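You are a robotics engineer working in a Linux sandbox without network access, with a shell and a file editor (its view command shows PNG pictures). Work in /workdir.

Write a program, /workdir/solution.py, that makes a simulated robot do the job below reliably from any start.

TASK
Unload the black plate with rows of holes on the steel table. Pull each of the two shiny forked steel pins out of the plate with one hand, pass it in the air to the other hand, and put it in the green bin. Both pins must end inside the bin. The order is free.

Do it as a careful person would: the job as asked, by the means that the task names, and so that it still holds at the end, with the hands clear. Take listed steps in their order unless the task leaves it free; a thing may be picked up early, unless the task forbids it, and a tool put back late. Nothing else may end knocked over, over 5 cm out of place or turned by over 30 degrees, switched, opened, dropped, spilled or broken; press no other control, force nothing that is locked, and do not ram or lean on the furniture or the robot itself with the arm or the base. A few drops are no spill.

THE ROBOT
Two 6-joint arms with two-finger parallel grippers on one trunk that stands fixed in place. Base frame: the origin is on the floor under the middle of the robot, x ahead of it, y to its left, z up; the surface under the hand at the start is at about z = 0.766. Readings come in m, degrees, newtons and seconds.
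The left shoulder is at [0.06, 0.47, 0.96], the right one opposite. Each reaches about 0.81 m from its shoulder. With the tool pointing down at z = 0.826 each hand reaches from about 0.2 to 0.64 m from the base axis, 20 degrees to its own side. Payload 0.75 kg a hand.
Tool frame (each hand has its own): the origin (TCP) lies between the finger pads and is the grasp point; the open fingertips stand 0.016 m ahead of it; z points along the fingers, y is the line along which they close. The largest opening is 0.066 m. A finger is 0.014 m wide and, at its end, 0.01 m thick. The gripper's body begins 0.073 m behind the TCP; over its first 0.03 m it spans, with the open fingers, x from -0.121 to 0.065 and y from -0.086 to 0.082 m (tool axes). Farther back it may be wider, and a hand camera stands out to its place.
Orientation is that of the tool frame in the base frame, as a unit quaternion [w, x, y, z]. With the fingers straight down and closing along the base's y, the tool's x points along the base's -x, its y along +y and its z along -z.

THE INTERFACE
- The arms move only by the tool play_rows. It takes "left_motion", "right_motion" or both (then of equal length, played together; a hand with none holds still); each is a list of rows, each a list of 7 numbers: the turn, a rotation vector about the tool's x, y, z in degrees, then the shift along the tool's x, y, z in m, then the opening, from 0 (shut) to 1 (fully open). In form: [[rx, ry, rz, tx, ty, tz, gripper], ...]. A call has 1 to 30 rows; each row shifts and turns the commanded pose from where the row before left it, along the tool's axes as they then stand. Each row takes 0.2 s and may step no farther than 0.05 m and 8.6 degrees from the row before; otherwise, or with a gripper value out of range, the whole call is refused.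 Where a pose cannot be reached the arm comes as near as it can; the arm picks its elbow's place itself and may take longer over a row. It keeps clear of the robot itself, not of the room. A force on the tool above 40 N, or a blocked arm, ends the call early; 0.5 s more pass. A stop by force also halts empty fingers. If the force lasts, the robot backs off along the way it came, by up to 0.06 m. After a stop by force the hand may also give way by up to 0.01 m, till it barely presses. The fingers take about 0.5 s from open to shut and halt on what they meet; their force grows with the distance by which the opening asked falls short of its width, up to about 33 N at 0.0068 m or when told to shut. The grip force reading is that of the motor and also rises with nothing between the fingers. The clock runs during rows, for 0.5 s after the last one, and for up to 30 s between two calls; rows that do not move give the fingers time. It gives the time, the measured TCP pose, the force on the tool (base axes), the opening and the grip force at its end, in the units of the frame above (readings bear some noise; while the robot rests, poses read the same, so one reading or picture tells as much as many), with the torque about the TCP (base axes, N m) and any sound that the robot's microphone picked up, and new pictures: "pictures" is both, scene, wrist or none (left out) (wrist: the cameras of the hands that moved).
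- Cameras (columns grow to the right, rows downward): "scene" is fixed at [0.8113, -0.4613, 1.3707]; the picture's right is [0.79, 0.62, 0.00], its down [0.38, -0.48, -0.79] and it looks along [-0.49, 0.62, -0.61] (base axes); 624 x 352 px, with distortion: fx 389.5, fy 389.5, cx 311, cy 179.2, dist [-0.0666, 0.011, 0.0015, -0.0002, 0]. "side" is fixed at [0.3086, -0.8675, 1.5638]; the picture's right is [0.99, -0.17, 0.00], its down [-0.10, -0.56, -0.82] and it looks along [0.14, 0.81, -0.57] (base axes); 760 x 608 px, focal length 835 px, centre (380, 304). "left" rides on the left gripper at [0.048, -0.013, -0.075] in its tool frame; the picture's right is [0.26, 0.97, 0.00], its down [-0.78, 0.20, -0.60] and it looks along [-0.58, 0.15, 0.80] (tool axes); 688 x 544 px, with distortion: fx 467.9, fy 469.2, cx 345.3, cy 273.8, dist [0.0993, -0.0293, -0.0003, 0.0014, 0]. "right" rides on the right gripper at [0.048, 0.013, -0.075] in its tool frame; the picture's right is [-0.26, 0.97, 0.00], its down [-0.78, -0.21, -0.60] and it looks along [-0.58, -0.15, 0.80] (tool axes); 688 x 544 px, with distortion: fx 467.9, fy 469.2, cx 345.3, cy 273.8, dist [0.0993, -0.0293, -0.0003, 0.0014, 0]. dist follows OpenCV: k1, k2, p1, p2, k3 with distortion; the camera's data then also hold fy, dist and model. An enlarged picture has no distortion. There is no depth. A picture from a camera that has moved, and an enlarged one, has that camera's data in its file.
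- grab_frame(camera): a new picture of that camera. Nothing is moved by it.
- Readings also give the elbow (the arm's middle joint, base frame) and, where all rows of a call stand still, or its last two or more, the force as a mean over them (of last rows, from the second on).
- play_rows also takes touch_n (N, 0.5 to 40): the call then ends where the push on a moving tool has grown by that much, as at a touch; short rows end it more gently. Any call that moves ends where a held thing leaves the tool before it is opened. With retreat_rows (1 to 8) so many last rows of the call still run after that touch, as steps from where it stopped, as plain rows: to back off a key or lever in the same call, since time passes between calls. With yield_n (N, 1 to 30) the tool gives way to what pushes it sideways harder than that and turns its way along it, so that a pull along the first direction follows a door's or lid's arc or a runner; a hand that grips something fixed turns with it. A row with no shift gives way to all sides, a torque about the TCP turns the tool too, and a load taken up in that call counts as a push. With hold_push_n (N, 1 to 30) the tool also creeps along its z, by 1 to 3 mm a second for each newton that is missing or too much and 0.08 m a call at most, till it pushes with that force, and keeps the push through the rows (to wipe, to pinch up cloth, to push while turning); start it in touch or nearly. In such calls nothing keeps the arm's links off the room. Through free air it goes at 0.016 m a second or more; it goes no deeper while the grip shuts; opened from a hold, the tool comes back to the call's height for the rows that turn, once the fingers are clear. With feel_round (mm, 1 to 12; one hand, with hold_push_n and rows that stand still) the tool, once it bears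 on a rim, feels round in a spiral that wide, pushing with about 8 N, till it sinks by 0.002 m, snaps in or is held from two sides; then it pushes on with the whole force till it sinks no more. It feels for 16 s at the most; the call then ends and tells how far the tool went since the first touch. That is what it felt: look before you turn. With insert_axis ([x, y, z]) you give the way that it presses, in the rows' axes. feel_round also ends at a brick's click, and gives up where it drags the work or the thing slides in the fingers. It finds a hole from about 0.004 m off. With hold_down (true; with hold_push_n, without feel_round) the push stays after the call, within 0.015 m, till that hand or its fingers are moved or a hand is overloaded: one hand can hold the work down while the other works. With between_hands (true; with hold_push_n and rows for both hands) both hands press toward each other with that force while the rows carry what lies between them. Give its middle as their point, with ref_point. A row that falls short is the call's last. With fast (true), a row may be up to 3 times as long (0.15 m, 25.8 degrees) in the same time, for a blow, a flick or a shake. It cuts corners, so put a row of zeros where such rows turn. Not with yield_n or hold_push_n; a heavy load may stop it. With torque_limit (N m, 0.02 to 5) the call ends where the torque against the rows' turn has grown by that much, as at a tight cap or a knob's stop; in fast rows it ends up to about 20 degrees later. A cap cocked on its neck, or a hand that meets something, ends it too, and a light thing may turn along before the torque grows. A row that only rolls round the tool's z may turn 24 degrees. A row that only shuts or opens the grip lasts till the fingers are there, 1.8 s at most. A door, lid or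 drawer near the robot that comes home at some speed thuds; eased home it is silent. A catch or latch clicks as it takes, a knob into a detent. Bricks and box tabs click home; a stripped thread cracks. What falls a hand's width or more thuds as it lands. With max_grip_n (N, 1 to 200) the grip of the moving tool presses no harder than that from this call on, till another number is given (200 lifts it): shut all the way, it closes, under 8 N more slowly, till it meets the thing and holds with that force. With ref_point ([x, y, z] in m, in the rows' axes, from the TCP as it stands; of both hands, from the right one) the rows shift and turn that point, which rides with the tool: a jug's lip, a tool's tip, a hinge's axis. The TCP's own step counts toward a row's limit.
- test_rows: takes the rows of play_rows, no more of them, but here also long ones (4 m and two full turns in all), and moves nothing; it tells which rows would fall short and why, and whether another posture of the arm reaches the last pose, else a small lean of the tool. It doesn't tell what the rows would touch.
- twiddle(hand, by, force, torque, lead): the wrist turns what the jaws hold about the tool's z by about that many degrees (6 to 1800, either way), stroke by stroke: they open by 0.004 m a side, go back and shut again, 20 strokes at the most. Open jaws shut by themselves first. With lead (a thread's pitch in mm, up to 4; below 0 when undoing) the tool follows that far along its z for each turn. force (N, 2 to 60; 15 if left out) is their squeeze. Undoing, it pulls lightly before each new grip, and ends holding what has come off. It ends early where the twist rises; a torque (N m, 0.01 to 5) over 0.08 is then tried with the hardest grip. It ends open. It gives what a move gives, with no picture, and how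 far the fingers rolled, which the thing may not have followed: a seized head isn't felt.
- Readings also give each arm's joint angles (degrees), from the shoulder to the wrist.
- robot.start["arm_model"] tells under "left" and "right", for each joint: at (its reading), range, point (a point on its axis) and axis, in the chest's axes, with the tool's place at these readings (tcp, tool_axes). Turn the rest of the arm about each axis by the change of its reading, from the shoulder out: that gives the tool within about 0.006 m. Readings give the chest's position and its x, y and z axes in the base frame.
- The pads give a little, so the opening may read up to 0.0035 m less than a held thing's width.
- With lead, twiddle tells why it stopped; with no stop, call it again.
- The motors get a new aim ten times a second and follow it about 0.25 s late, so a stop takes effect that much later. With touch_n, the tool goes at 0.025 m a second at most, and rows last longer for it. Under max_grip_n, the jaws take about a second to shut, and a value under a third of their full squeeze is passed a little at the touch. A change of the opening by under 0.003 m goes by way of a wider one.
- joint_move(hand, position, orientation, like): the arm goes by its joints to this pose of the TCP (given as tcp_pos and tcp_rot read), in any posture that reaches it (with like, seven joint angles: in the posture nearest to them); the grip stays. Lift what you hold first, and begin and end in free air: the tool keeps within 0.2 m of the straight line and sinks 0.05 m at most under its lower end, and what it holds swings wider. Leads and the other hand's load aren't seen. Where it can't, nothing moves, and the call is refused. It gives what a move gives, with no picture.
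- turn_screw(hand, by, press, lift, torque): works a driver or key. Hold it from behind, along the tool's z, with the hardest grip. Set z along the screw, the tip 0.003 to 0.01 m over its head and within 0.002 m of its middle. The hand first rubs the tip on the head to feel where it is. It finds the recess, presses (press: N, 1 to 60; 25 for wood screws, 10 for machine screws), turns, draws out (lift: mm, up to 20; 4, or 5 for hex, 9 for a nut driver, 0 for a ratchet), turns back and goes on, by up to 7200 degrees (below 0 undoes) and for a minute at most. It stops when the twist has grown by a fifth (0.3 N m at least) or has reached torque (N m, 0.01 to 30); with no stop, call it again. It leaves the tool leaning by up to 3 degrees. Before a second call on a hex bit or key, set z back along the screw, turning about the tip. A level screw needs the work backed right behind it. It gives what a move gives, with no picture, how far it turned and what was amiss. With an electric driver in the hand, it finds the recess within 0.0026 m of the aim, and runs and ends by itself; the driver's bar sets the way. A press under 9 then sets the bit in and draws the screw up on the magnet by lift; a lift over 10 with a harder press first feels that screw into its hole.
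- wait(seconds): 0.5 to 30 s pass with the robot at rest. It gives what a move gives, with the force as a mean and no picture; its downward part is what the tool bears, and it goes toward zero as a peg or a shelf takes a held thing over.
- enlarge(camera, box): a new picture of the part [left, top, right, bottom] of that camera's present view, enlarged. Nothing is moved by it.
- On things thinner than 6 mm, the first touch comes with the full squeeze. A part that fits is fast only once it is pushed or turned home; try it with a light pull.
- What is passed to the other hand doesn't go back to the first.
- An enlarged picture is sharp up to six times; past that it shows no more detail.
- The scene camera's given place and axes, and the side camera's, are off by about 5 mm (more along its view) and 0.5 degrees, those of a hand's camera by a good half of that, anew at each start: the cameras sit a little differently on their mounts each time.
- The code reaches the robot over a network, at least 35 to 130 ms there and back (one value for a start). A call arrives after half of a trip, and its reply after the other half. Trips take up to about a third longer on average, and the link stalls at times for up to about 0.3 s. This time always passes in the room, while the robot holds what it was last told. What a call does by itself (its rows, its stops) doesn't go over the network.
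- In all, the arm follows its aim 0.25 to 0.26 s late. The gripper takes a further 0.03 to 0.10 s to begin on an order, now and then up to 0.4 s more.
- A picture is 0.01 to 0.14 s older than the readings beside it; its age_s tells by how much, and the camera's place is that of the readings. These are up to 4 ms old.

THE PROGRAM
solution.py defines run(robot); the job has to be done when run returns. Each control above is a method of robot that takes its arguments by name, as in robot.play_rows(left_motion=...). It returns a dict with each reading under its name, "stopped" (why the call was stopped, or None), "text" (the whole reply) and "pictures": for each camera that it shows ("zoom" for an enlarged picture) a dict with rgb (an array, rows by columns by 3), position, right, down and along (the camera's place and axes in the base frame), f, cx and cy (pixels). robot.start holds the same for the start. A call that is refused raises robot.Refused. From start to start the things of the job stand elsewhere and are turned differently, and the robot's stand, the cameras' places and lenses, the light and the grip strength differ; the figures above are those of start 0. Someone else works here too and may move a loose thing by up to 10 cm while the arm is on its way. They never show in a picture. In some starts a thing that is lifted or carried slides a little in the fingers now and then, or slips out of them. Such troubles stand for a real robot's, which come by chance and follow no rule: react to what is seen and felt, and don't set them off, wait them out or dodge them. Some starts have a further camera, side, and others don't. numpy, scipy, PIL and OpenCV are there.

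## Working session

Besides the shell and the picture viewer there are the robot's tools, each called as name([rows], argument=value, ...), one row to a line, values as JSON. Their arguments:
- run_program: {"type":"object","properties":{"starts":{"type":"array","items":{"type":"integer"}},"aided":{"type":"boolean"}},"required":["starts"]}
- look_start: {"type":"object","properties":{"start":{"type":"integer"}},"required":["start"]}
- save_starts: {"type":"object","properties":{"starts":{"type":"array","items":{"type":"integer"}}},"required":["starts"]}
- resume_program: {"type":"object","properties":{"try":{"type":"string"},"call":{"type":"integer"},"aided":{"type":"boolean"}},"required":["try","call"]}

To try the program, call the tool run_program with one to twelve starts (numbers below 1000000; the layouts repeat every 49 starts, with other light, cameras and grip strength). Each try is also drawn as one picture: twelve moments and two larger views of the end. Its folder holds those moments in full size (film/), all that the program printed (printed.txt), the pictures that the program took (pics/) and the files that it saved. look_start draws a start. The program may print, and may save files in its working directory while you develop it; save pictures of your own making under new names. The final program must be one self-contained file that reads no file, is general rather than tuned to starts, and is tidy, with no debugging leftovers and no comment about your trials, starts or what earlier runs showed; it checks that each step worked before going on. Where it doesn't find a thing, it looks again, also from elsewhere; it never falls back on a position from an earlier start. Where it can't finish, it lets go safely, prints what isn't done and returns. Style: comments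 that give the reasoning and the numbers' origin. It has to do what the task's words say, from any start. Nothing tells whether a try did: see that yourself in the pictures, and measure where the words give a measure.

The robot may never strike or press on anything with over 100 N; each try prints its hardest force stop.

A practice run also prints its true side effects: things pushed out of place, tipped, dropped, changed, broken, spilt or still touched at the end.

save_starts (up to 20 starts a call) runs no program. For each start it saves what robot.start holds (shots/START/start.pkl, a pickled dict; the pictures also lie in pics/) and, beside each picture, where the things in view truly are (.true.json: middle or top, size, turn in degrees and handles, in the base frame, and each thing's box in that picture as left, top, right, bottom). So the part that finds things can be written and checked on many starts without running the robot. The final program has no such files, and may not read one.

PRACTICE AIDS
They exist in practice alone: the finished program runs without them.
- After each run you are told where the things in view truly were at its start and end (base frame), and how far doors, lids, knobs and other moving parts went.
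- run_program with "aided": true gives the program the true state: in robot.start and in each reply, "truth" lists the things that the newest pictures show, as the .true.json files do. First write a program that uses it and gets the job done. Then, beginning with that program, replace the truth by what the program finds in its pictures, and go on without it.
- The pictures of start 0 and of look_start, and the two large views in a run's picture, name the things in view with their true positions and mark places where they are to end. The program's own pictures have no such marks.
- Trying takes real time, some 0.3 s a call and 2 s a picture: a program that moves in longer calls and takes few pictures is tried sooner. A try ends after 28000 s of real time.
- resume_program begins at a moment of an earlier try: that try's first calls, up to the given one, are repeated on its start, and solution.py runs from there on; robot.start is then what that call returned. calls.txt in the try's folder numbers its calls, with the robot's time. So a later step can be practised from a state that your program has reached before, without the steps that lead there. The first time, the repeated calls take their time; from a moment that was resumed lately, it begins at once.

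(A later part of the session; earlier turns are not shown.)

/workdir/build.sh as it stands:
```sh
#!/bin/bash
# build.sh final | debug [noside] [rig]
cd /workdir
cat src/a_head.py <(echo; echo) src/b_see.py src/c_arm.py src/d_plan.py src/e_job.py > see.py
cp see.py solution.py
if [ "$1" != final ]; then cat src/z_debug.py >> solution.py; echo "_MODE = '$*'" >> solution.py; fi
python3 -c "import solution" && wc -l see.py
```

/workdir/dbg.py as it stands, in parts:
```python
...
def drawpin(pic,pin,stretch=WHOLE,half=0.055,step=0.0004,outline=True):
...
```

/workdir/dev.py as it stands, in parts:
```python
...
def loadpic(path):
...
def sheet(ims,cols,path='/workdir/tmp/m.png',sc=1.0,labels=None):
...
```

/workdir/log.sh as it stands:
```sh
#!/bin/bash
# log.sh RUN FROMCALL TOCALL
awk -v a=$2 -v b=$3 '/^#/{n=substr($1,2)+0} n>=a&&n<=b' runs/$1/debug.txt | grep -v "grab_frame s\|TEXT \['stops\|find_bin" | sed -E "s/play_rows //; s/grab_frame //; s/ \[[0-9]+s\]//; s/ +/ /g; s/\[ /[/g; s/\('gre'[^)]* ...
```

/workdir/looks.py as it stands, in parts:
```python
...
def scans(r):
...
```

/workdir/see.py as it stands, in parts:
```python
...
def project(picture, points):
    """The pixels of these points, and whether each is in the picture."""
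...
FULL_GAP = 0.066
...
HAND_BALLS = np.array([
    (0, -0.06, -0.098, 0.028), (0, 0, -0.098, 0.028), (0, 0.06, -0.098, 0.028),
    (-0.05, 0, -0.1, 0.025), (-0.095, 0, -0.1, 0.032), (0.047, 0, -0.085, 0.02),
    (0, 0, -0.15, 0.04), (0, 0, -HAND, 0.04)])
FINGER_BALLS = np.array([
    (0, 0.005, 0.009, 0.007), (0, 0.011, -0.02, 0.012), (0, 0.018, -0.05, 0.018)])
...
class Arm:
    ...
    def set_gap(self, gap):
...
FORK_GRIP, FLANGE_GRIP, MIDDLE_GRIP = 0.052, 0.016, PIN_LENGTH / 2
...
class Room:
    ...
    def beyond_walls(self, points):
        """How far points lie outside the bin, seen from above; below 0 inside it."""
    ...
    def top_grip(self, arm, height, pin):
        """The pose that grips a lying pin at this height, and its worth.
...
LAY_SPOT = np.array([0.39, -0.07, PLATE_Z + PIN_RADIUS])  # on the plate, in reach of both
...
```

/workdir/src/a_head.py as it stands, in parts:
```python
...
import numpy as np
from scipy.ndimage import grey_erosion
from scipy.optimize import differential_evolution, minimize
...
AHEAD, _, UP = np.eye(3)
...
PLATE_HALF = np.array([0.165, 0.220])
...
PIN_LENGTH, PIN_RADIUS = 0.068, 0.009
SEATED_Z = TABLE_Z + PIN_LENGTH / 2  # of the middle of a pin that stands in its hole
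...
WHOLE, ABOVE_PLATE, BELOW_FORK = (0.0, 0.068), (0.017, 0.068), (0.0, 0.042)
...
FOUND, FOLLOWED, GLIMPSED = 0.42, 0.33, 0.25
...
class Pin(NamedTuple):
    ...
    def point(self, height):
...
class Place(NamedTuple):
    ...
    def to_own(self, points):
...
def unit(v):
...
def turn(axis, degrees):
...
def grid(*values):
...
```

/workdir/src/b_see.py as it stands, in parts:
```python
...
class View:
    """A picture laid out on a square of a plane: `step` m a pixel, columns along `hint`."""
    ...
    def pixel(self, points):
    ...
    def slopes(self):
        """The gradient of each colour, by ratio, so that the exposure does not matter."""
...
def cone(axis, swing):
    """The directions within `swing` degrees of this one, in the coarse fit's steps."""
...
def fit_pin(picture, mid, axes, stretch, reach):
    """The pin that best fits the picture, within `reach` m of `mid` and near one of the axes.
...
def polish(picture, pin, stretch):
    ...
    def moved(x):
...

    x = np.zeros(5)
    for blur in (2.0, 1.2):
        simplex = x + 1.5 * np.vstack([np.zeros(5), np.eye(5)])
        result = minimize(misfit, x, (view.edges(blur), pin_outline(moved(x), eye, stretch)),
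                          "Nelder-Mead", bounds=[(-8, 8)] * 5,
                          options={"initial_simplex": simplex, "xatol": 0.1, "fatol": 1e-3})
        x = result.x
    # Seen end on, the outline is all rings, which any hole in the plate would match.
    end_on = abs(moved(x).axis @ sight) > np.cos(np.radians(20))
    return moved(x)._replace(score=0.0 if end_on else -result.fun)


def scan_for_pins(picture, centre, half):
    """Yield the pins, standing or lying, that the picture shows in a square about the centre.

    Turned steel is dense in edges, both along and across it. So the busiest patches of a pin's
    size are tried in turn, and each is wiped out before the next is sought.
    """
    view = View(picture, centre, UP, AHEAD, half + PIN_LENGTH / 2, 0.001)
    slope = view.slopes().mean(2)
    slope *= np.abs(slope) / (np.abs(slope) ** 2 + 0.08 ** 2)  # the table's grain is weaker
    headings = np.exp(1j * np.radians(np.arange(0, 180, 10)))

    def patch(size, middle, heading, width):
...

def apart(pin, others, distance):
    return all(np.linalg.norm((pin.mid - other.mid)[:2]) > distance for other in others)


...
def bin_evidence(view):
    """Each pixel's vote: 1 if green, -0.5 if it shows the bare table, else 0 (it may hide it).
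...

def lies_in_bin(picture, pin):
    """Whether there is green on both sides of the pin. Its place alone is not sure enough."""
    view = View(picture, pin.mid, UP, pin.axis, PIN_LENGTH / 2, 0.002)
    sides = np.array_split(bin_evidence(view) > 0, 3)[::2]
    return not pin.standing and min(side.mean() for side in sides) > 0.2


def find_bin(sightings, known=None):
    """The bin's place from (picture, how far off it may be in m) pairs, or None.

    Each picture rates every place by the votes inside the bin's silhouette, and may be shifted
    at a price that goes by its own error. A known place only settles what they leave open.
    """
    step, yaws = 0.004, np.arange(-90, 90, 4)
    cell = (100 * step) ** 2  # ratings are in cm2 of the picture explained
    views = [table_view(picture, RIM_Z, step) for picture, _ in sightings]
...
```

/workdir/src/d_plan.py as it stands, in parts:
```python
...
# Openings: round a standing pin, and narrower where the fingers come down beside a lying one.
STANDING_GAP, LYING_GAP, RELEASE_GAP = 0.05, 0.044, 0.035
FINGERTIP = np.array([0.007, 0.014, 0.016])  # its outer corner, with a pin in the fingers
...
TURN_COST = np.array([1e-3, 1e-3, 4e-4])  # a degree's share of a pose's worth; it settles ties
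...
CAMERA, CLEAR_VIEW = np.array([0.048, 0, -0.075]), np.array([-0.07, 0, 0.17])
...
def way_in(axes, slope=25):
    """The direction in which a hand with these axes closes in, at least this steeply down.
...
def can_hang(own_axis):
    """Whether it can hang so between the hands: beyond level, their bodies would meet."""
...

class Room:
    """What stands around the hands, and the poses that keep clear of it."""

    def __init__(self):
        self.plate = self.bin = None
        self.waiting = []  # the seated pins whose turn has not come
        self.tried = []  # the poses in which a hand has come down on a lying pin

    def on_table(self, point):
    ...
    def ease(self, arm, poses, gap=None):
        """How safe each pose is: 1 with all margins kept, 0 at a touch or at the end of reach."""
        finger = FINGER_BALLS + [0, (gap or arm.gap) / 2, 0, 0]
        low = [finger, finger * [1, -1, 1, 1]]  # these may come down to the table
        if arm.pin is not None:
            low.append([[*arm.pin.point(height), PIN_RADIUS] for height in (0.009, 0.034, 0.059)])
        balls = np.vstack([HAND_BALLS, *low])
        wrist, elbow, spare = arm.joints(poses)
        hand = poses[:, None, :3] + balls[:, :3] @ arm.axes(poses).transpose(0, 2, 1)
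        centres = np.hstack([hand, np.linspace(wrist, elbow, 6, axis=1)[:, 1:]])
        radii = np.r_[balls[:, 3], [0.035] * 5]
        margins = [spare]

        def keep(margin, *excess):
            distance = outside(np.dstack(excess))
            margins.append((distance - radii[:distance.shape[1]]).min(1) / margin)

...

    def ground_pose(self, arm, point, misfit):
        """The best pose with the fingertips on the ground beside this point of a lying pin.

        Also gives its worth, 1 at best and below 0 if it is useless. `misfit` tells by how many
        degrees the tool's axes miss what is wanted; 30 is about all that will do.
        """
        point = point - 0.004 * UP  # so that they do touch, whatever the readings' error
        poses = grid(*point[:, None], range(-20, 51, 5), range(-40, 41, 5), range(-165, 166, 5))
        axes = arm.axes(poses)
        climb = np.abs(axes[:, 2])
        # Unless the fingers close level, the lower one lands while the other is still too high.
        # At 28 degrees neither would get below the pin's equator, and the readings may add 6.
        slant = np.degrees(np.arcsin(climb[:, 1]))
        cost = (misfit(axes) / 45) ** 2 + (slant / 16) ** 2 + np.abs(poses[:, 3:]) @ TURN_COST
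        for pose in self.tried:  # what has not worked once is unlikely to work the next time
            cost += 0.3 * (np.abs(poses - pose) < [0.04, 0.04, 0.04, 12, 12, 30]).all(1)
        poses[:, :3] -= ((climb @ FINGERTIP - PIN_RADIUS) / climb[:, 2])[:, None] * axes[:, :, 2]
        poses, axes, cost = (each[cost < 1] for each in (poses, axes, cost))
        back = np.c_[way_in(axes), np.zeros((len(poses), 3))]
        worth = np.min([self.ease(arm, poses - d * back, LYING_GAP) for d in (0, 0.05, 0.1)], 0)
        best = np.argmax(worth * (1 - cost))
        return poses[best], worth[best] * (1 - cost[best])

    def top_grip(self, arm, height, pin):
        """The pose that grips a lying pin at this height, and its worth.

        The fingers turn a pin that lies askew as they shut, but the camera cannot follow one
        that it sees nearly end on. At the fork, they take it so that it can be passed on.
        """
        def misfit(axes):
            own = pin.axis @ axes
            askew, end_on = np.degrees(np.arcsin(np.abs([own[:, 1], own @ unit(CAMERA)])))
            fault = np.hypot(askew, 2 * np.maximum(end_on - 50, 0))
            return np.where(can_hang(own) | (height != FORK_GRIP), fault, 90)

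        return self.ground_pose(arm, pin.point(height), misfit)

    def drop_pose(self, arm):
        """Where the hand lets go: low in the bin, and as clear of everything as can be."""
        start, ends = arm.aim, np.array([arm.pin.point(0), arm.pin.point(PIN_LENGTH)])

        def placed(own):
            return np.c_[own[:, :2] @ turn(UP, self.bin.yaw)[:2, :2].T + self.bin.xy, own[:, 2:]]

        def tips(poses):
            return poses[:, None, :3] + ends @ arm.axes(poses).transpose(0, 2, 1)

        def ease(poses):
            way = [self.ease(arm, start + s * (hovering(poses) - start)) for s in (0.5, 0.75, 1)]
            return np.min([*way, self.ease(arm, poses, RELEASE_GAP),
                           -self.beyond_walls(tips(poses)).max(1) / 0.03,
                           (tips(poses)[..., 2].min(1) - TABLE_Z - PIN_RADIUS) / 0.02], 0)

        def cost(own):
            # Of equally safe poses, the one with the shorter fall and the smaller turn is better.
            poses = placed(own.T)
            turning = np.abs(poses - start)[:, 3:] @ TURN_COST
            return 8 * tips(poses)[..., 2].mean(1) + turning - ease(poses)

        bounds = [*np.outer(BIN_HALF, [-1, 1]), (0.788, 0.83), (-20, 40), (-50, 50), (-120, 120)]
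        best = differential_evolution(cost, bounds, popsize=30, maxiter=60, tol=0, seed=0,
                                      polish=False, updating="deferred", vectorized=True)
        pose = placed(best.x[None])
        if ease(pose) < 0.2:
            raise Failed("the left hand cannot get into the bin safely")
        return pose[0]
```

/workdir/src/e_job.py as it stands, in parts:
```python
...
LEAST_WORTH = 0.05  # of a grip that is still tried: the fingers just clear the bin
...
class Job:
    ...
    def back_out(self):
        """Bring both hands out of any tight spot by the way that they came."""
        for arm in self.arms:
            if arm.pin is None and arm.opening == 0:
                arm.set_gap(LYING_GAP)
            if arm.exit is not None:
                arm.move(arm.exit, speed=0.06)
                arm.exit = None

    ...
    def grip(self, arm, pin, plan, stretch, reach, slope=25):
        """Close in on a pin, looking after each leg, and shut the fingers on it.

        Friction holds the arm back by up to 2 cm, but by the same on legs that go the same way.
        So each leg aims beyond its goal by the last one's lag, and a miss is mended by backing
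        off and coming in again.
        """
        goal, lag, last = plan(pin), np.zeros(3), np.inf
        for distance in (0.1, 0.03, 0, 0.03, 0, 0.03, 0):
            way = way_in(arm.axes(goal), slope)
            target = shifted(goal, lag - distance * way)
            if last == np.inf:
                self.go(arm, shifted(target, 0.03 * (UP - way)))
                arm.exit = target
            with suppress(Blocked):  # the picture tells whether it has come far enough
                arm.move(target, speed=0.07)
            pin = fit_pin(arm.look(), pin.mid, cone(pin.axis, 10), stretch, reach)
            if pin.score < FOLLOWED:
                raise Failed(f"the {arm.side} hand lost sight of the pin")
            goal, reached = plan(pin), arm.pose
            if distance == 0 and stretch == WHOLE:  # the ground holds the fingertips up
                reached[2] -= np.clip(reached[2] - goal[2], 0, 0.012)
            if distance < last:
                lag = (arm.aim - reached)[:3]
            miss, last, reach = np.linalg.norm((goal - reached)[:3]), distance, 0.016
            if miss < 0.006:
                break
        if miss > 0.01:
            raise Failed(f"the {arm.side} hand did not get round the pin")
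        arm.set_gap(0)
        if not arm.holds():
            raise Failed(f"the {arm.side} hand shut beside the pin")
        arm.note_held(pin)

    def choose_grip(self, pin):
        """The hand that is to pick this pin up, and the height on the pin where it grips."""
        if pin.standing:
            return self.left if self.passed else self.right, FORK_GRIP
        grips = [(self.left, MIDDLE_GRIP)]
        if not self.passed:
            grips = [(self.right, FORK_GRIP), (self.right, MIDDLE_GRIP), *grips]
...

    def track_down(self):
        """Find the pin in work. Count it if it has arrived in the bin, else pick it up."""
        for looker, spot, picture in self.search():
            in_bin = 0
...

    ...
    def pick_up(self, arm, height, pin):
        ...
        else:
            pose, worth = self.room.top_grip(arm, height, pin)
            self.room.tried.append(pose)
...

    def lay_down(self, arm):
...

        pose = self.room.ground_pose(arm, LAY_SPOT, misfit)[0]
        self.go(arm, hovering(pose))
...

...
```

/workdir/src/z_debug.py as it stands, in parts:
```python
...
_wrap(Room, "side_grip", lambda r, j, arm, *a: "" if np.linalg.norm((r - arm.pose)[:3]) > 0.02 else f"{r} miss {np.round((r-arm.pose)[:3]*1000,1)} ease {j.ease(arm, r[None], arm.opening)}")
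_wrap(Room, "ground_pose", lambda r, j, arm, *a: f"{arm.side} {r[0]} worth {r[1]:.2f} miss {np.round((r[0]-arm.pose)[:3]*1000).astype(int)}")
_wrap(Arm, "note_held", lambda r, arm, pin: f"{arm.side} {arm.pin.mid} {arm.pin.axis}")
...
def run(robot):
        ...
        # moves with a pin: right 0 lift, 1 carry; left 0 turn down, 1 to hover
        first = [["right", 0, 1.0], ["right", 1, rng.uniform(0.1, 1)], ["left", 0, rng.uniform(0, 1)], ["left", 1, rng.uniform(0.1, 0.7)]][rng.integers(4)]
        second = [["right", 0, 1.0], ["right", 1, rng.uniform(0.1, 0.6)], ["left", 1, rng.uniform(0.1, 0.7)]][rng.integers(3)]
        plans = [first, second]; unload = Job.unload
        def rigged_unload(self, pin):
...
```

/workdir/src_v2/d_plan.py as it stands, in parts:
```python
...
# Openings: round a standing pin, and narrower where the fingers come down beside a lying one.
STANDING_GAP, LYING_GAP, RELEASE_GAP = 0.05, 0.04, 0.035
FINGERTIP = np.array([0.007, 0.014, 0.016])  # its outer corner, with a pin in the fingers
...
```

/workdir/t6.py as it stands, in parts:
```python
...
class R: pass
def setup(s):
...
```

```bash
cd /workdir && python3 - <<'EOF'
def sub(p, old, new):
    s=open(p).read(); assert s.count(old)==1, (p, old[:50], s.count(old)); open(p,'w').write(s.replace(old,new))
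def between(p, a, b, new):
    s=open(p).read(); i=s.index(a); j=s.index(b,i); open(p,'w').write(s[:i]+new+s[j:])
p='src/b_see.py'
between(p,"    Turned steel is dense in edges","def apart(",'''    Turned steel is dense in edges that cross, while the plate and the bin have straight ones.
    So the busiest patches of a pin's size are tried in turn, each wiped out before the next.
    """
    view = View(picture, centre, UP, AHEAD, half + PIN_LENGTH / 2, 0.001)
    slope = view.slopes().mean(2)
    doubled = slope ** 2 / (np.abs(slope) ** 2 + 0.08 ** 2)  # the table's grain is weaker
    busy = gaussian_filter(np.abs(doubled), 2.5) - np.abs(gaussian_filter(doubled, 2.5))
    headings = np.exp(1j * np.radians(np.arange(0, 180, 15)))

    def patch(size, middle, heading, width):
        rows, columns = np.indices((size, size))
        own = (columns - middle[0] + 1j * (rows - middle[1])) / heading * view.step
        return (np.abs(own.real) < PIN_LENGTH / 2) & (np.abs(own.imag) < width)

    stamps = [1.0 * patch(71, (35, 35), heading, PIN_RADIUS) for heading in headings]
    pins = []
    for _ in range(4):
        rating = np.array([cv2.filter2D(busy, -1, stamp) for stamp in stamps])
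        best, *middle = np.unravel_index(rating.argmax(), rating.shape)
        middle, heading = np.array(middle[::-1]), headings[best]
        spot = view.point(middle)
        ray = (view.eye - spot) / (view.eye - spot)[2]
        upright = spot + ray * (SEATED_Z - spot[2])
        fits = [fit_pin(picture, upright, cone(UP, 10), ABOVE_PLATE, 0.025),
                fit_pin(picture, spot, turn(UP, grid(range(0, 360, 5))) @ AHEAD, WHOLE, 0.02)]
        pin = max(fits, key=lambda fit: fit.score * fit.at_rest)
        if pin.score * pin.at_rest > GLIMPSED and apart(pin, pins, 1.5 * PIN_RADIUS):
            yield pin
            pins.append(pin)
            foot, top = view.pixel(np.array([pin.point(0), pin.point(PIN_LENGTH)]))
            middle, heading = (foot + top) / 2, unit(top - foot) @ [1, 1j]
        busy[patch(len(busy), middle, heading, PIN_RADIUS + 0.004)] = 0


''')
between(p,"def lies_in_bin","def find_bin",'''def lies_in_bin(picture, pin):
    """Whether it is bare steel with green on both sides. Its place alone is not sure enough."""
    view = View(picture, pin.mid, UP, pin.axis, PIN_LENGTH / 2, 0.002)
    green = bin_evidence(view) > 0
    one, _, other = (third.mean() for third in np.array_split(green, 3))
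    return not pin.standing and green[view.size].mean() < 0.15 and min(one, other) > 0.2


''')
sub('src/a_head.py',"import grey_erosion","import gaussian_filter, grey_erosion")
EOF
./build.sh debug rig; export OMP_NUM_THREADS=1 OPENBLAS_NUM_THREADS=1; (time python3 t13.py tmp/s2.pkl '012_start[2478]' '011_start1*' '011_start35' && python3 t14.py tmp/s2.pkl 10)
```

```text
1106 see.py
Still running in the background as job /tmp/bash_jobs.1000/a0e671bedaf4 (pid 5212).
```

```bash
cd /workdir && cat > t17.py <<'EOF'
# coverage of lying grips: per place, share of headings that some hand / the left hand can grip
from t6 import *; import sys
from multiprocessing import Pool
s=int(sys.argv[1]); j,off=setup(s); room=j.room
def one(xy):
    own=room.plate.to_own(np.r_[xy,0])[:2]; z=0.775 if (np.abs(own)<PLATE_HALF).all() else 0.759
    if room.beyond_walls(np.r_[xy,z])<0.005: return '  bin '
    W=[]
    for h in range(0,180,30):
        pin=Pin(np.r_[xy,z],turn(UP,h)@AHEAD); W.append([room.top_grip(a,MIDDLE_GRIP,pin)[1] for a in (j.right,j.left)])
    W=np.array(W); return f" {(W.max(1)>0.3).sum()}{(W.max(1)>0.05).sum()}/{(W[:,1]>0.05).sum()} "
print(off,room.bin)
xs=np.arange(0.72,0.3,-0.05); ys=np.arange(0.2,-0.32,-0.05)
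with Pool(2) as P: R=P.map(one,[np.array([x,y]) for x in xs for y in ys])
print('     '+''.join(f'{y:6.2f}' for y in ys))
for i,x in enumerate(xs): print(f'{x:.2f} '+''.join(R[i*len(ys):(i+1)*len(ys)]))
print([ (h,round(float(room.top_grip(j.right,FORK_GRIP,Pin(LAY_SPOT,turn(UP,h)@AHEAD))[1]),2)) for h in range(0,360,20)])
EOF
```

```text
(no output)
```

```bash
cd /workdir && cat /tmp/bash_jobs.1000/a0e671bedaf4/stdout; export OMP_NUM_THREADS=1 OPENBLAS_NUM_THREADS=1; time python3 t17.py 0
```

```text
1106 see.py
184 12.744065034648646
standing 67 missed 1 score [0.28 0.52 0.56 0.62 0.65 0.72] dz [-0.013 -0.009  0.006  0.021  0.028]
plate 3 missed 0 score [0.47 0.47 0.47 0.47 0.47 0.48] dz [-0.006 -0.006 -0.006 -0.002 -0.002]
table 28 missed 10 score [0.25 0.39 0.46 0.49 0.54 0.61] dz [-0.02  -0.018 -0.009  0.01   0.022]
bin 71 missed 29 score [0.26 0.3  0.34 0.39 0.43 0.5 ] dz [-0.017 -0.014 -0.004  0.021  0.023]
60
(0.35, [0.721, -0.36, 0.777], True, False, '1_start10', 17, 0.245)
(0.35, [0.597, -0.259, 0.758], False, False, '2_start4', 98, 0.267)
(0.35, [0.356, 0.093, 0.767], True, False, '1_start35', 175, 0.297)
(0.35, [0.292, 0.574, 0.801], True, False, '1_start35', 190, 0.412)
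(0.34, [0.352, 0.101, 0.789], True, False, '1_start35', 133, 0.293)
(0.33, [0.508, -0.21, 0.779], False, False, '2_start2', 65, 0.172)
(0.32, [0.705, 0.376, 0.789], False, False, '1_start17', 112, 0.323)
(0.32, [0.679, 0.162, 0.732], False, False, '2_start2', 83, 0.241)
(0.32, [0.659, 0.337, 0.735], False, False, '1_start35', 167, 0.085)
(0.31, [0.643, 0.196, 0.779], False, False, '1_start35', 59, 0.059)
[('table', '2_start2', 50), ('table', '2_start2', 52), ('table', '2_start2', 59), ('table', '2_start2', 61), ('table', '2_start2', 67), ('table', '2_start2', 116), ('table', '2_start4', 76), ('table', '2_start4', 82), ('table', '2_start4', 86), ('table', '2_start4', 121)]
[0. 0.] Place(xy=array([0.525, 0.162]), yaw=-9.0)
       0.20  0.15  0.10  0.05  0.00 -0.05 -0.10 -0.15 -0.20 -0.25 -0.30
0.72  00/0  00/0  00/0  00/0  00/0  00/0  00/0  00/0  24/0  45/0  46/0 
0.67  00/0  00/0  00/0  00/0  00/0  00/0  25/0  55/0  56/0  66/0  66/0 
0.62  00/0  00/0  00/0  00/0  02/0  45/0  56/0  66/0  66/0  66/0  66/0 
0.57   bin   bin   bin  02/2  46/5  66/2  66/0  66/0  66/0  66/0  66/0 
0.52   bin   bin   bin  06/3  66/6  66/5  66/4  66/0  66/0  66/0  66/0 
0.47   bin   bin   bin  24/3  66/6  66/6  66/5  66/2  66/0  66/0  66/0 
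0.42  56/6  46/6  35/5  66/6  66/6  66/6  66/6  66/5  66/0  66/0  66/0 
0.37  66/6  66/6  66/6  66/6  66/6  66/6  66/6  66/5  66/2  66/0  66/0 
0.32  66/6  66/6  66/6  66/6  66/6  66/6  66/6  66/6  66/4  66/0  66/0 
[(0, 0.98), (20, 0.99), (40, 1.0), (60, 1.0), (80, 0.99), (100, 0.98), (120, 0.97), (140, 0.96), (160, 0.95), (180, 0.95), (200, 0.94), (220, 0.93), (240, 0.92), (260, 0.94), (280, 0.95), (300, 0.96), (320, 0.96), (340, 0.97)]
real	4m15.815s
user	6m47.217s
sys	1m3.257s
```

```bash
cd /workdir && python3 - <<'EOF'
def sub(p, old, new):
    s=open(p).read(); assert s.count(old)==1, (p, old[:50], s.count(old)); open(p,'w').write(s.replace(old,new))
def between(p, a, b, new):
    s=open(p).read(); i=s.index(a); j=s.index(b,i); open(p,'w').write(s[:i]+new+s[j:])
p='src/b_see.py'
between(p,"    # Seen end on, the outline","\n\ndef scan_for_pins",'''    # Seen from straight above, a standing pin is all rings, which any hole in the plate matches.
    pin = moved(x)
    from_above = pin.standing and -pin.axis @ sight > np.cos(np.radians(20))
    return pin._replace(score=0.0 if from_above else -result.fun)
''')
p='src/d_plan.py'
between(p,"        finger = FINGER_BALLS +","        wrist, elbow, spare",'''        low = [FINGER_BALLS, FINGER_BALLS * [1, -1, 1, 1]]  # these may come down to the table
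        if arm.pin is not None:
            low.append([[*arm.pin.point(height), PIN_RADIUS] for height in (0.009, 0.034, 0.059)])
        balls = np.vstack([HAND_BALLS, *low])
        spread = np.zeros((len(balls), 3))
        spread[len(HAND_BALLS):, 1] = np.sign(np.vstack(low)[:, 1]) / 2
        in_tool = balls[:, :3] + np.multiply.outer(arm.gap if gap is None else gap, spread)
''')
sub(p,"hand = poses[:, None, :3] + balls[:, :3] @ arm","hand = poses[:, None, :3] + in_tool @ arm")
between(p,"    def ground_pose(self","    def drop_pose",'''    def ground_pose(self, arm, point, misfit):
        """The best way to set the fingertips on the ground beside this point of a lying pin.

        `misfit` tells by how many degrees the pin lies askew of given tool axes. The fingers
        turn it as they shut, but at 55 degrees it is as wide as they can open.
        """
        point = point - 0.004 * UP  # so that they do touch, whatever the readings' error
        poses = grid(*point[:, None], range(-20, 61, 5), range(-40, 41, 5), range(-165, 166, 5))
        axes = arm.axes(poses)
        climb, askew = np.abs(axes[:, 2]), misfit(axes) / 55
        # Unless the fingers close level, the lower one lands while the other is still too high.
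        # At 28 degrees neither would get below the pin's equator, and the readings may add 6.
        slant = np.degrees(np.arcsin(climb[:, 1])) / 18
        cost = askew ** 2 + slant ** 2 + np.abs(poses[:, 3:]) @ TURN_COST
        for pose in self.tried:  # what has not worked once is unlikely to work the next time
            cost += 0.3 * (np.abs(poses - pose) < [0.04, 0.04, 0.04, 12, 12, 30]).all(1)
        poses[:, :3] -= ((climb @ FINGERTIP - PIN_RADIUS) / climb[:, 2])[:, None] * axes[:, :, 2]
        poses, axes, askew, cost = (each[cost < 1] for each in (poses, axes, askew, cost))
        gaps = LYING_GAP + (FULL_GAP - LYING_GAP) * askew
        back = np.c_[way_in(axes), np.zeros((len(poses), 3))]
        ease = np.min([self.ease(arm, poses - d * back, gaps) for d in (0, 0.05, 0.1)], 0)
        best = np.argmax(ease * (1 - cost))
        return Landing(poses[best], gaps[best], ease[best] * (1 - cost[best]))

    def top_grip(self, arm, height, pin):
        """How to grip a lying pin at this height; at the fork, so that it can be passed on."""
        def misfit(axes):
            own = pin.axis @ axes
            askew, end_on = np.degrees(np.arcsin(np.abs([own[:, 1], own @ unit(CAMERA)])))
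            askew = np.hypot(askew, np.maximum(end_on - 50, 0))  # end on, its turn hardly shows
            return np.where(can_hang(own) | (height != FORK_GRIP), askew, 90)

        return self.ground_pose(arm, pin.point(height), misfit)

''')
sub(p,"class Room:",'''class Landing(NamedTuple):
    """How the fingers come down round a lying pin."""
    pose: np.ndarray
    gap: float
    worth: float  # 1 at best, and useless below 0


class Room:''')
sub(p,"0.05, 0.044, 0.035","0.05, 0.04, 0.035")
p='src/e_job.py'
between(p,"        grips = [(self.left, MIDDLE_GRIP)]","    def track_down",'''        # At the end of the reach, or beside the bin, only one end of the pin may be within grasp.
        heights = MIDDLE_GRIP + np.array([0, 0.014, -0.014])
        grips = list(product([self.left], heights))
        if not self.passed:
            grips = [(self.right, FORK_GRIP), *product([self.right], heights), *grips]
        # Of grips that are good enough, the first one saves laying the pin down once more.
        worths = [min(self.room.top_grip(*grip, pin).worth, 0.6) for grip in grips]
        return grips[np.argmax(worths)] if max(worths) > LEAST_WORTH else (None, None)

''')
sub(p,"pose, worth = self.room.top_grip(arm, height, pin)","pose, gap, worth = self.room.top_grip(arm, height, pin)")
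sub(p,"            arm.set_gap(LYING_GAP)\n            pose = shifted","            arm.set_gap(gap)\n            pose = shifted")
sub(p,"ground_pose(arm, LAY_SPOT, misfit)[0]","ground_pose(arm, LAY_SPOT, misfit).pose")
sub(p,'''            if distance == 0 and stretch == WHOLE:  # the ground holds the fingertips up
                reached[2] -= np.clip(reached[2] - goal[2], 0, 0.012)
''','''            if distance == 0 and lying:  # the ground or the plate's edge holds the hand up
                reached[2] -= np.clip(reached[2] - goal[2], 0, 0.02)
''')
sub(p,"        goal, lag, last = plan(pin), np.zeros(3), np.inf\n","        goal, lag, last, lying = plan(pin), np.zeros(3), np.inf, stretch == WHOLE\n")
sub(p,'''        arm.set_gap(0)
''','''        if lying:  # with the fingers just clear of the pin, the hand sinks the rest of the way
            arm.set_gap(2 * PIN_RADIUS + 0.008)
        arm.set_gap(0)
''')
sub('src/z_debug.py','worth {r[1]:.2f}','gap {r[1]:.3f} worth {r[2]:.2f}')
EOF
./build.sh debug rig
sed -i 's/W.append(\[room.top_grip(a,MIDDLE_GRIP,pin)\[1\] for a in (j.right,j.left)\])/W.append([max(room.top_grip(a,h_,pin)[2] for h_ in (0.02,0.034,0.048)) for a in (j.right,j.left)])/; s/^xs=.*/xs=np.arange(0.70,0.53,-0.04); ys=np.arange(0.1,-0.12,-0.05)/; s/^print(\[ (h.*//' t17.py
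export OMP_NUM_THREADS=1 OPENBLAS_NUM_THREADS=1; time python3 t17.py 1
```

```text
1117 see.py
[0. 0.] Place(xy=array([0.388, 0.145]), yaw=0.0)
       0.10  0.05  0.00 -0.05 -0.10
0.70  00/0  00/0  00/0  00/0  03/0 
0.66  03/3  03/3  00/0  24/0  55/0 
0.62  25/5  24/4  46/3  56/0  66/0 
0.58  35/5  36/6  66/5  66/4  66/0 
0.54  46/6  66/6  66/6  66/6  66/4 
real	4m43.674s
user	7m39.419s
sys	1m17.434s
```

```bash
cd /workdir && python3 - <<'EOF'
p='src/z_debug.py'; s=open(p).read()
i=s.index('        first = [['); j=s.index('        plans = [first')
s=s[:i]+'''        first = [["right", 0, 1.0], ["right", 0, 1.0], ["right", 1, rng.uniform(0.1, 1)], ["left", 0, rng.uniform(0, 0.6)]][rng.integers(4)]
        second = ["right", 0, 1.0]
'''+s[j:]
open(p,'w').write(s)
EOF
./build.sh debug rig
```

```text
1117 see.py
```

run_program(starts=[1,4,7,12], aided=true)

```text
start 1: the program ran to its end; ended at 891 s after 246 calls; force stops 2, the hardest at 42 N; side effects: none; picture: runs/014_start1/film.png
truly, at the start (base frame, m): burred steel pin middle [0.555, 0.005, 0.784], turned -80.0 degrees; green parts bin middle [0.388, 0.145, 0.78], turned 0.0 degrees; burred steel pin middle [0.555, -0.18, 0.784], turned -65.0 degrees
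truly, at the end (base frame, m): burred steel pin middle [0.359, 0.103, 0.763], turned -73.0 degrees; green parts bin middle [0.379, 0.153, 0.78], turned -7.0 degrees; burred steel pin middle [0.426, -0.074, 0.775], turned -147.0 degrees; cream regulator knob middle [0.23, 0.461, 0.785], turned to 135.0 degrees (shut 0.0, open 270.0); black air knob middle [0.241, 0.518, 0.783], turned to 0.0 degrees (shut 0.0, open 90.0); blue bench buffer middle [0.538, 0.5, 0.94], slid to 0.0 (shut 0.0, open 0.018); bolt middle [0.618, 0.18, 0.759], turned -90.0 degrees
truly, parts that move: cream regulator knob turns from 0 (shut) to 270 (open) degrees: 135 at the start, 135 to 135 on the way, 135 at the end; black air knob turns from 0 (shut) to 90 (open) degrees: 0 at the start, 0 to 0 on the way, 0 at the end; blue bench buffer slides from 0 (shut) to 18 (open) mm: 0 at the start, 0 to 0 on the way, 0 at the end; buffer switch turns from 0 (shut) to 45 (open) degrees: 0 at the start, 0 to 0 on the way, 0 at the end; buffer wheel spindle turns from 0 (shut) to 360 (open) degrees: -0 at the start, -0 to -0 on the way, -0 at the end
Setback: the pin slipped out of the left hand.
Setback: the pin was seen neither in the bin nor within reach.
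Setback: the pin slipped out of the right hand.
Setback: the left hand shut beside the pin.
Setback: the left arm was stopped.
Setback: the left arm fell short.
Setback: the left hand lost sight of the pin.
Setback: the pin slipped out of the right hand.
Not done: 1 of the two pins did not arrive in the bin.
calls 246 t 890.5 trac pickR pass put_ !Dropped trac !Lost trac pickR !Dropped trac pickL !Failed !Blocked trac pickL !Blocked trac pickL !Failed trac pickR !Blocked !Dropped trac pickR pass put_ trac

start 4: the program ran to its end; ended at 751 s after 201 calls; force stops 2, the hardest at 40 N; side effects: none; picture: runs/014_start4/film.png
truly, at the start (base frame, m): burred steel pin middle [0.555, 0.005, 0.784], turned -80.0 degrees; green parts bin middle [0.326, 0.199, 0.78], turned 179.0 degrees; burred steel pin middle [0.555, -0.18, 0.784], turned -65.0 degrees; bolt middle [0.477, 0.18, 0.759], turned -90.0 degrees; blue bench buffer middle [0.538, 0.5, 0.94], slid to 0.0 (shut 0.0, open 0.018); cream regulator knob middle [0.23, 0.461, 0.785], turned to 135.0 degrees (shut 0.0, open 270.0)
truly, at the end (base frame, m): burred steel pin middle [0.965, 0.006, 0.759], turned 3.0 degrees; green parts bin middle [0.326, 0.177, 0.78], turned 178.0 degrees; burred steel pin middle [0.288, 0.136, 0.763], turned 12.0 degrees; cream regulator knob middle [0.23, 0.461, 0.785], turned to 135.0 degrees (shut 0.0, open 270.0); bolt middle [0.477, 0.18, 0.759], turned -90.0 degrees; blue bench buffer middle [0.538, 0.5, 0.94], slid to 0.0 (shut 0.0, open 0.018)
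truly, parts that move: blue bench buffer slides from 0 (shut) to 18 (open) mm: 0 at the start, 0 to 0 on the way, 0 at the end; cream regulator knob turns from 0 (shut) to 270 (open) degrees: 135 at the start, 135 to 135 on the way, 135 at the end; buffer wheel spindle turns from 0 (shut) to 360 (open) degrees: -0 at the start, -0 to -0 on the way, -0 at the end; buffer switch turns from 0 (shut) to 45 (open) degrees: 0 at the start, 0 to 0 on the way, 0 at the end; tablet wake key slides from 0 (shut) to 2 (open) mm: -0 at the start, -0 to -0 on the way, -0 at the end; black air knob turns from 0 (shut) to 90 (open) degrees: 0 at the start, 0 to 0 on the way, 0 at the end
Setback: the pin slipped out of the left hand.
Setback: the pin slipped out of the left hand.
Setback: the pin slipped out of the right hand.
Setback: the pin was seen neither in the bin nor within reach.
Not done: 1 of the two pins did not arrive in the bin.
calls 201 t 750.9 trac pickR pass put_ !Dropped trac pickL !Blocked put_ !Dropped trac pickL !Blocked put_ trac pickL put_ trac trac pickR !Dropped trac !Lost

start 7: the program ran to its end; ended at 645 s after 162 calls; force stops 0; side effects: none; picture: runs/014_start7/film.png
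truly, at the start (base frame, m): burred steel pin middle [0.605, -0.045, 0.784], turned -80.0 degrees; green parts bin middle [0.351, 0.137, 0.78], turned -59.0 degrees; burred steel pin middle [0.605, -0.23, 0.784], turned -65.0 degrees; bolt middle [0.6, 0.178, 0.759], turned -90.0 degrees; cream regulator knob middle [0.28, 0.411, 0.785], turned to 135.0 degrees (shut 0.0, open 270.0); blue bench buffer middle [0.588, 0.45, 0.94], slid to 0.0 (shut 0.0, open 0.018); black air knob middle [0.291, 0.468, 0.783], turned to 0.0 degrees (shut 0.0, open 90.0)
truly, at the end (base frame, m): burred steel pin middle [0.774, -0.036, 0.759], turned -168.0 degrees; green parts bin middle [0.351, 0.137, 0.78], turned -59.0 degrees; burred steel pin middle [0.342, 0.134, 0.763], turned 61.0 degrees; cream regulator knob middle [0.28, 0.411, 0.785], turned to 135.0 degrees (shut 0.0, open 270.0); black air knob middle [0.291, 0.468, 0.783], turned to 0.0 degrees (shut 0.0, open 90.0); blue bench buffer middle [0.588, 0.45, 0.94], slid to 0.0 (shut 0.0, open 0.018); bolt middle [0.6, 0.178, 0.759], turned -90.0 degrees
truly, parts that move: cream regulator knob turns from 0 (shut) to 270 (open) degrees: 135 at the start, 135 to 135 on the way, 135 at the end; blue bench buffer slides from 0 (shut) to 18 (open) mm: 0 at the start, 0 to 0 on the way, 0 at the end; black air knob turns from 0 (shut) to 90 (open) degrees: 0 at the start, 0 to 0 on the way, 0 at the end; tablet wake key slides from 0 (shut) to 2 (open) mm: -0 at the start, -0 to -0 on the way, -0 at the end; buffer switch turns from 0 (shut) to 45 (open) degrees: 0 at the start, 0 to 0 on the way, 0 at the end; buffer wheel spindle turns from 0 (shut) to 360 (open) degrees: -0 at the start, -0 to -0 on the way,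 -0 at the end
Setback: the pin slipped out of the right hand.
Setback: the pin slipped out of the right hand.
Setback: the pin was seen neither in the bin nor within reach.
Not done: 1 of the two pins did not arrive in the bin.
calls 162 t 645.0 trac pickR !Dropped trac pickR lay_R trac pickR pass put_ trac trac pickR !Dropped trac !Lost

start 12: the program ran to its end; ended at 743 s after 215 calls; force stops 3, the hardest at 40 N; side effects: none; picture: runs/014_start12/film.png
truly, at the start (base frame, m): burred steel pin middle [0.555, 0.005, 0.784], turned -80.0 degrees; green parts bin middle [0.467, 0.176, 0.78], turned 133.0 degrees; burred steel pin middle [0.555, -0.18, 0.784], turned -65.0 degrees; bolt middle [0.61, 0.18, 0.759], turned -90.0 degrees; cream regulator knob middle [0.23, 0.461, 0.785], turned to 135.0 degrees (shut 0.0, open 270.0); blue bench buffer middle [0.538, 0.5, 0.94], slid to 0.0 (shut 0.0, open 0.018); black air knob middle [0.241, 0.518, 0.783], turned to 0.0 degrees (shut 0.0, open 90.0)
truly, at the end (base frame, m): burred steel pin middle [0.474, 0.137, 0.763], turned -28.0 degrees; green parts bin middle [0.467, 0.175, 0.78], turned 134.0 degrees; burred steel pin middle [0.434, -0.166, 0.775], turned -37.0 degrees; cream regulator knob middle [0.23, 0.461, 0.785], turned to 135.0 degrees (shut 0.0, open 270.0); black air knob middle [0.241, 0.518, 0.783], turned to 0.0 degrees (shut 0.0, open 90.0); blue bench buffer middle [0.538, 0.5, 0.94], slid to 0.0 (shut 0.0, open 0.018); bolt middle [0.61, 0.18, 0.759], turned -90.0 degrees
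truly, parts that move: cream regulator knob turns from 0 (shut) to 270 (open) degrees: 135 at the start, 135 to 135 on the way, 135 at the end; blue bench buffer slides from 0 (shut) to 18 (open) mm: 0 at the start, 0 to 0 on the way, 0 at the end; black air knob turns from 0 (shut) to 90 (open) degrees: 0 at the start, 0 to 0 on the way, 0 at the end; buffer switch turns from 0 (shut) to 45 (open) degrees: 0 at the start, 0 to 0 on the way, 0 at the end; buffer wheel spindle turns from 0 (shut) to 360 (open) degrees: -0 at the start, -0 to -0 on the way, -0 at the end
Setback: the pin slipped out of the left hand.
Setback: the left hand lost sight of the pin.
Setback: the left hand lost sight of the pin.
Setback: the left hand shut beside the pin.
Setback: the pin was seen neither in the bin nor within reach.
Setback: the pin slipped out of the right hand.
Not done: 1 of the two pins did not arrive in the bin.
calls 215 t 743.2 trac pickR pass lay_R trac pickR !Blocked pass put_ !Dropped trac pickL !Failed trac pickL !Failed trac pickL !Blocked !Failed trac !Blocked !Lost trac pickR !Dropped trac pickR pass put_ trac
```

```bash
cd /workdir; cat > ev.sh <<'EOF'
#!/bin/bash
# ev.sh RUN: events with call numbers
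awk '/^#/{n=$1} /^STEP|^!!|^RIG|TEXT/{print n, $0}' runs/$1/debug.txt | sed -E "s/'stops so far[^']*', //; s/\"[a-z]* joints allow[^\"]*\",? ?//; s/the force on the tool passed.*/force/; s/ hand out of reach, approached as far as the arm can//; s/ +/ /g" | cut -c1-150 | tr '\n' ';' | sed 's/STEP //g; s/!! raise //g'; echo
EOF
chmod +x ev.sh; ./ev.sh 014_start1; ./log.sh 014_start1 40 66 150
```

```text
#15 track_down;#17 pick_up right ;#27 pass_over;#39 put_in_bin;#42 TEXT ['heard: thud'];#43 RIG drop left [ 0.385 -0.011 0.871 54.864 -0.107 1.563];#43 Dropped the pin slipped out of the left hand;#44 track_down;#102 Lost the pin was seen neither in the bin nor within reach;#102 track_down;#106 pick_up right ;#118 RIG drop right [ 0.559 -0.002 0.849 42.152 -0.005 3.021];#118 Dropped the pin slipped out of the right hand;#120 track_down;#130 pick_up left ;#144 Failed the left hand shut beside the pin;#146 TEXT ['stopped in row 3 (left hand): force;#146 Blocked the left arm was stopped;#147 track_down;#156 pick_up left ;#158 TEXT ['stops so far: 1, the hardest at 40 N'];#159 Blocked the left arm fell short;#159 track_down;#168 pick_up left ;#174 Failed the left hand lost sight of the pin;#175 track_down;#182 pick_up right ;#189 TEXT ['stopped in row 5 (right hand): force;#189 Blocked the right arm was stopped;#197 TEXT ['stopped in row 10 (right hand): the held thing left the tool; the commanded pose is now the measured one'];#197 Dropped the pin slipped out of the right hand;#199 track_down;#206 pick_up right ;#217 pass_over;#231 put_in_bin;#242 track_down;
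#40 r [.242 -.237 .997] gap .05 F [9 12 1] q [52 -10 114 0 77 0] 
#41 l [.385 -.011 .87 ] gap .0166 F [0 3 -4] q [56 29 104 3 -8 -4] 
#42 l [.385 -.011 .871] gap .0306 F [-2 2 -1] q [56 29 104 2 -8 -4] 
 TEXT ['heard: thud']
#43 l [.385 -.011 .871] gap .0 F [-2 0 -1] q [56 29 104 1 -8 -3] 
RIG drop left [.385 -.011 .871 54.864 -.107 1.563]
!! raise Dropped the pin slipped out of the left hand
#44 l [.385 -.011 .871] gap .04 F [-2 3 -2] q [56 29 104 4 -8 -5] 
STEP track_down
#45 l [.345 .048 .937] gap .04 F [-13 19 -4] q [56 32 66 0 81 0] 
#46 l [.346 .049 .937] gap .0658 F [-3 6 -3] q [56 32 66 0 81 0] 
#47 left [([.555, .005, .784], -80.0, 0), ([.426, -.074, .775], -147.0, 91)]
 scan at [.385 -.011 .766] []
 saw .28 [.425 -.06 .766] [.6 -.8 -. ] 
#48 l [.403 .067 .919] gap .0658 F [12 -15 -1] q [50 20 94 0 36 -120] 
#49 left [([.555, .005, .784], -80.0, 0), ([.426, -.074, .775], -147.0, 91)]
 scan at [.385 -.011 .766] []
 saw .32 [.43 -.067 .763] [.6 -.8 -. ] 
 saw .26 [.448 -.228 .731] [.1 -1. -.1] 
#50 l [.313 .01 .922] gap .0658 F [-4 7 -5] q [61 20 95 0 36 98] 
#51 l [.304 .003 .925] gap .0658 F [-2 4 -2] q [62 20 95 0 36 119] 
#52 left [([.555, .005, .784], -80.0, 0), ([.426, -.074, .775], -147.0, 91)]
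 scan at [.385 -.011 .766] []
 saw .34 [.426 -.06 .765] [.6 -.8 -.1] 
 gp left [.425 -.059 .769 15. . . ] gap .041 worth .98 miss [120 -62 -156]
 gp left [.432 -.069 .768 20. . . ] gap .043 worth .96 miss [128 -72 -157]
 gp left [.417 -.047 .77 15. . . ] gap .041 worth .98 miss [113 -50 -155]
#53 l [.369 .021 .922] gap .0658 F [-13 19 -4] q [55 34 68 0 69 0] 
#54 left [([.555, .005, .784], -80.0, 0), ([.426, -.074, .775], -147.0, 91)]
 fit_pin .32 [.425 -.06 .768] ax [.555 -.83 -.058] moved [-1 0 3]
#57 l [.238 .051 .925] gap .0658 F [8 -18 -2] q [67 23 84 0 74 0] 
#58 left [([.555, .005, .784], -80.0, 0), ([.426, -.074, .775], -147.0, 91)]
 scan at [.265 -.011 .766] []
 saw .26 [.431 -.059 .762] [.5 -.8 .1] 
#59 l [.335 -.045 .924] gap .0658 F [-13 24 -4] q [62 43 50 0 77 0] 
#60 left [([.555, .005, .784], -80.0, 0), ([.426, -.074, .775], -147.0, 91)]
 scan at [.385 -.132 .766] []
 saw .31 [.426 -.058 .766] [.6 -.8 -.1] 
 saw .34 [.53 -.301 .744] [-.6 .7 .3] 
 gp left [.528 -.301 .748 5. -10. -70. ] gap .065 worth -.00 miss [193 -256 -176]
 gp left [.52 -.282 .755 40. 15. -145. ] gap .057 worth -.01 miss [184 -237 -170]
 gp left [.533 -.311 .746 10. -25. -35. ] gap .055 worth -.01 miss [198 -267 -178]
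#61 l [.317 .181 .918] gap .0658 F [8 -11 -4] q [48 6 112 0 53 0] 
#62 left [([.555, .005, .784], -80.0, 0), ([.426, -.074, .775], -147.0, 91)]
 scan at [.385 .108 .766] []
 saw .46 [.547 .027 .775] [-. . 1.] 
 saw .41 [.43 -.065 .76 ] [.6 -.8 -. ] 
 gp left [.429 -.063 .764 20. . . ] gap .043 worth .97 miss [111 -244 -153]
 gp left [.436 -.074 .764 25. . . ] gap .045 worth .94 miss [118 -255 -154]
 gp left [.421 -.052 .765 15. . . ] gap .041 worth .98 miss [104 -233 -153]
#63 l [.375 .018 .919] gap .0658 F [-13 20 -4] q [55 35 65 0 69 0] 
#64 left [([.555, .005, .784], -80.0, 0), ([.426, -.074, .775], -147.0, 91)]
 fit_pin .32 [.426 -.062 .766] ax [.55 -.835 -.035] moved [-4 3 6]
 saw .37 [.287 .053 .768] [. .2 1. ] 
```

```bash
cd /workdir && cat > t18.py <<'EOF'
# t18.py RUN:call ...: overlays of the best lying fit near the truth
import sys, numpy as np, cv2
from see import *; from looks import scans; from dev import loadpic, sheet; from dbg import drawpin
ims=[];lab=[]
for a in sys.argv[1:]:
    r,cs=a.split(':'); S={x[1]:x for x in scans(r)}
    for c in cs.split(','):
        k,c,f,tr,nxt=S[int(c)]; p=loadpic(f)
        t=min([t for t in tr if t[0]=='bur' and t[3]>20],key=lambda t:np.linalg.norm(project(p,np.array(t[1]))[0]-[344,272]))
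        ax=turn(UP,grid(range(0,360,5)))@AHEAD; q=fit_pin(p,np.array(t[1]),ax,WHOLE,0.03)
        ims.append(cv2.resize(p['rgb'],None,fx=.45,fy=.45,interpolation=cv2.INTER_AREA)); d=drawpin(p,q,half=0.048); ims.append(cv2.resize(d,(245,245))); lab+=[c,f'{q.score:.2f}']
sheet(ims,4,labels=lab)
EOF
python3 t18.py 014_start1:47,49,54,62
```

```text
(no output)
```

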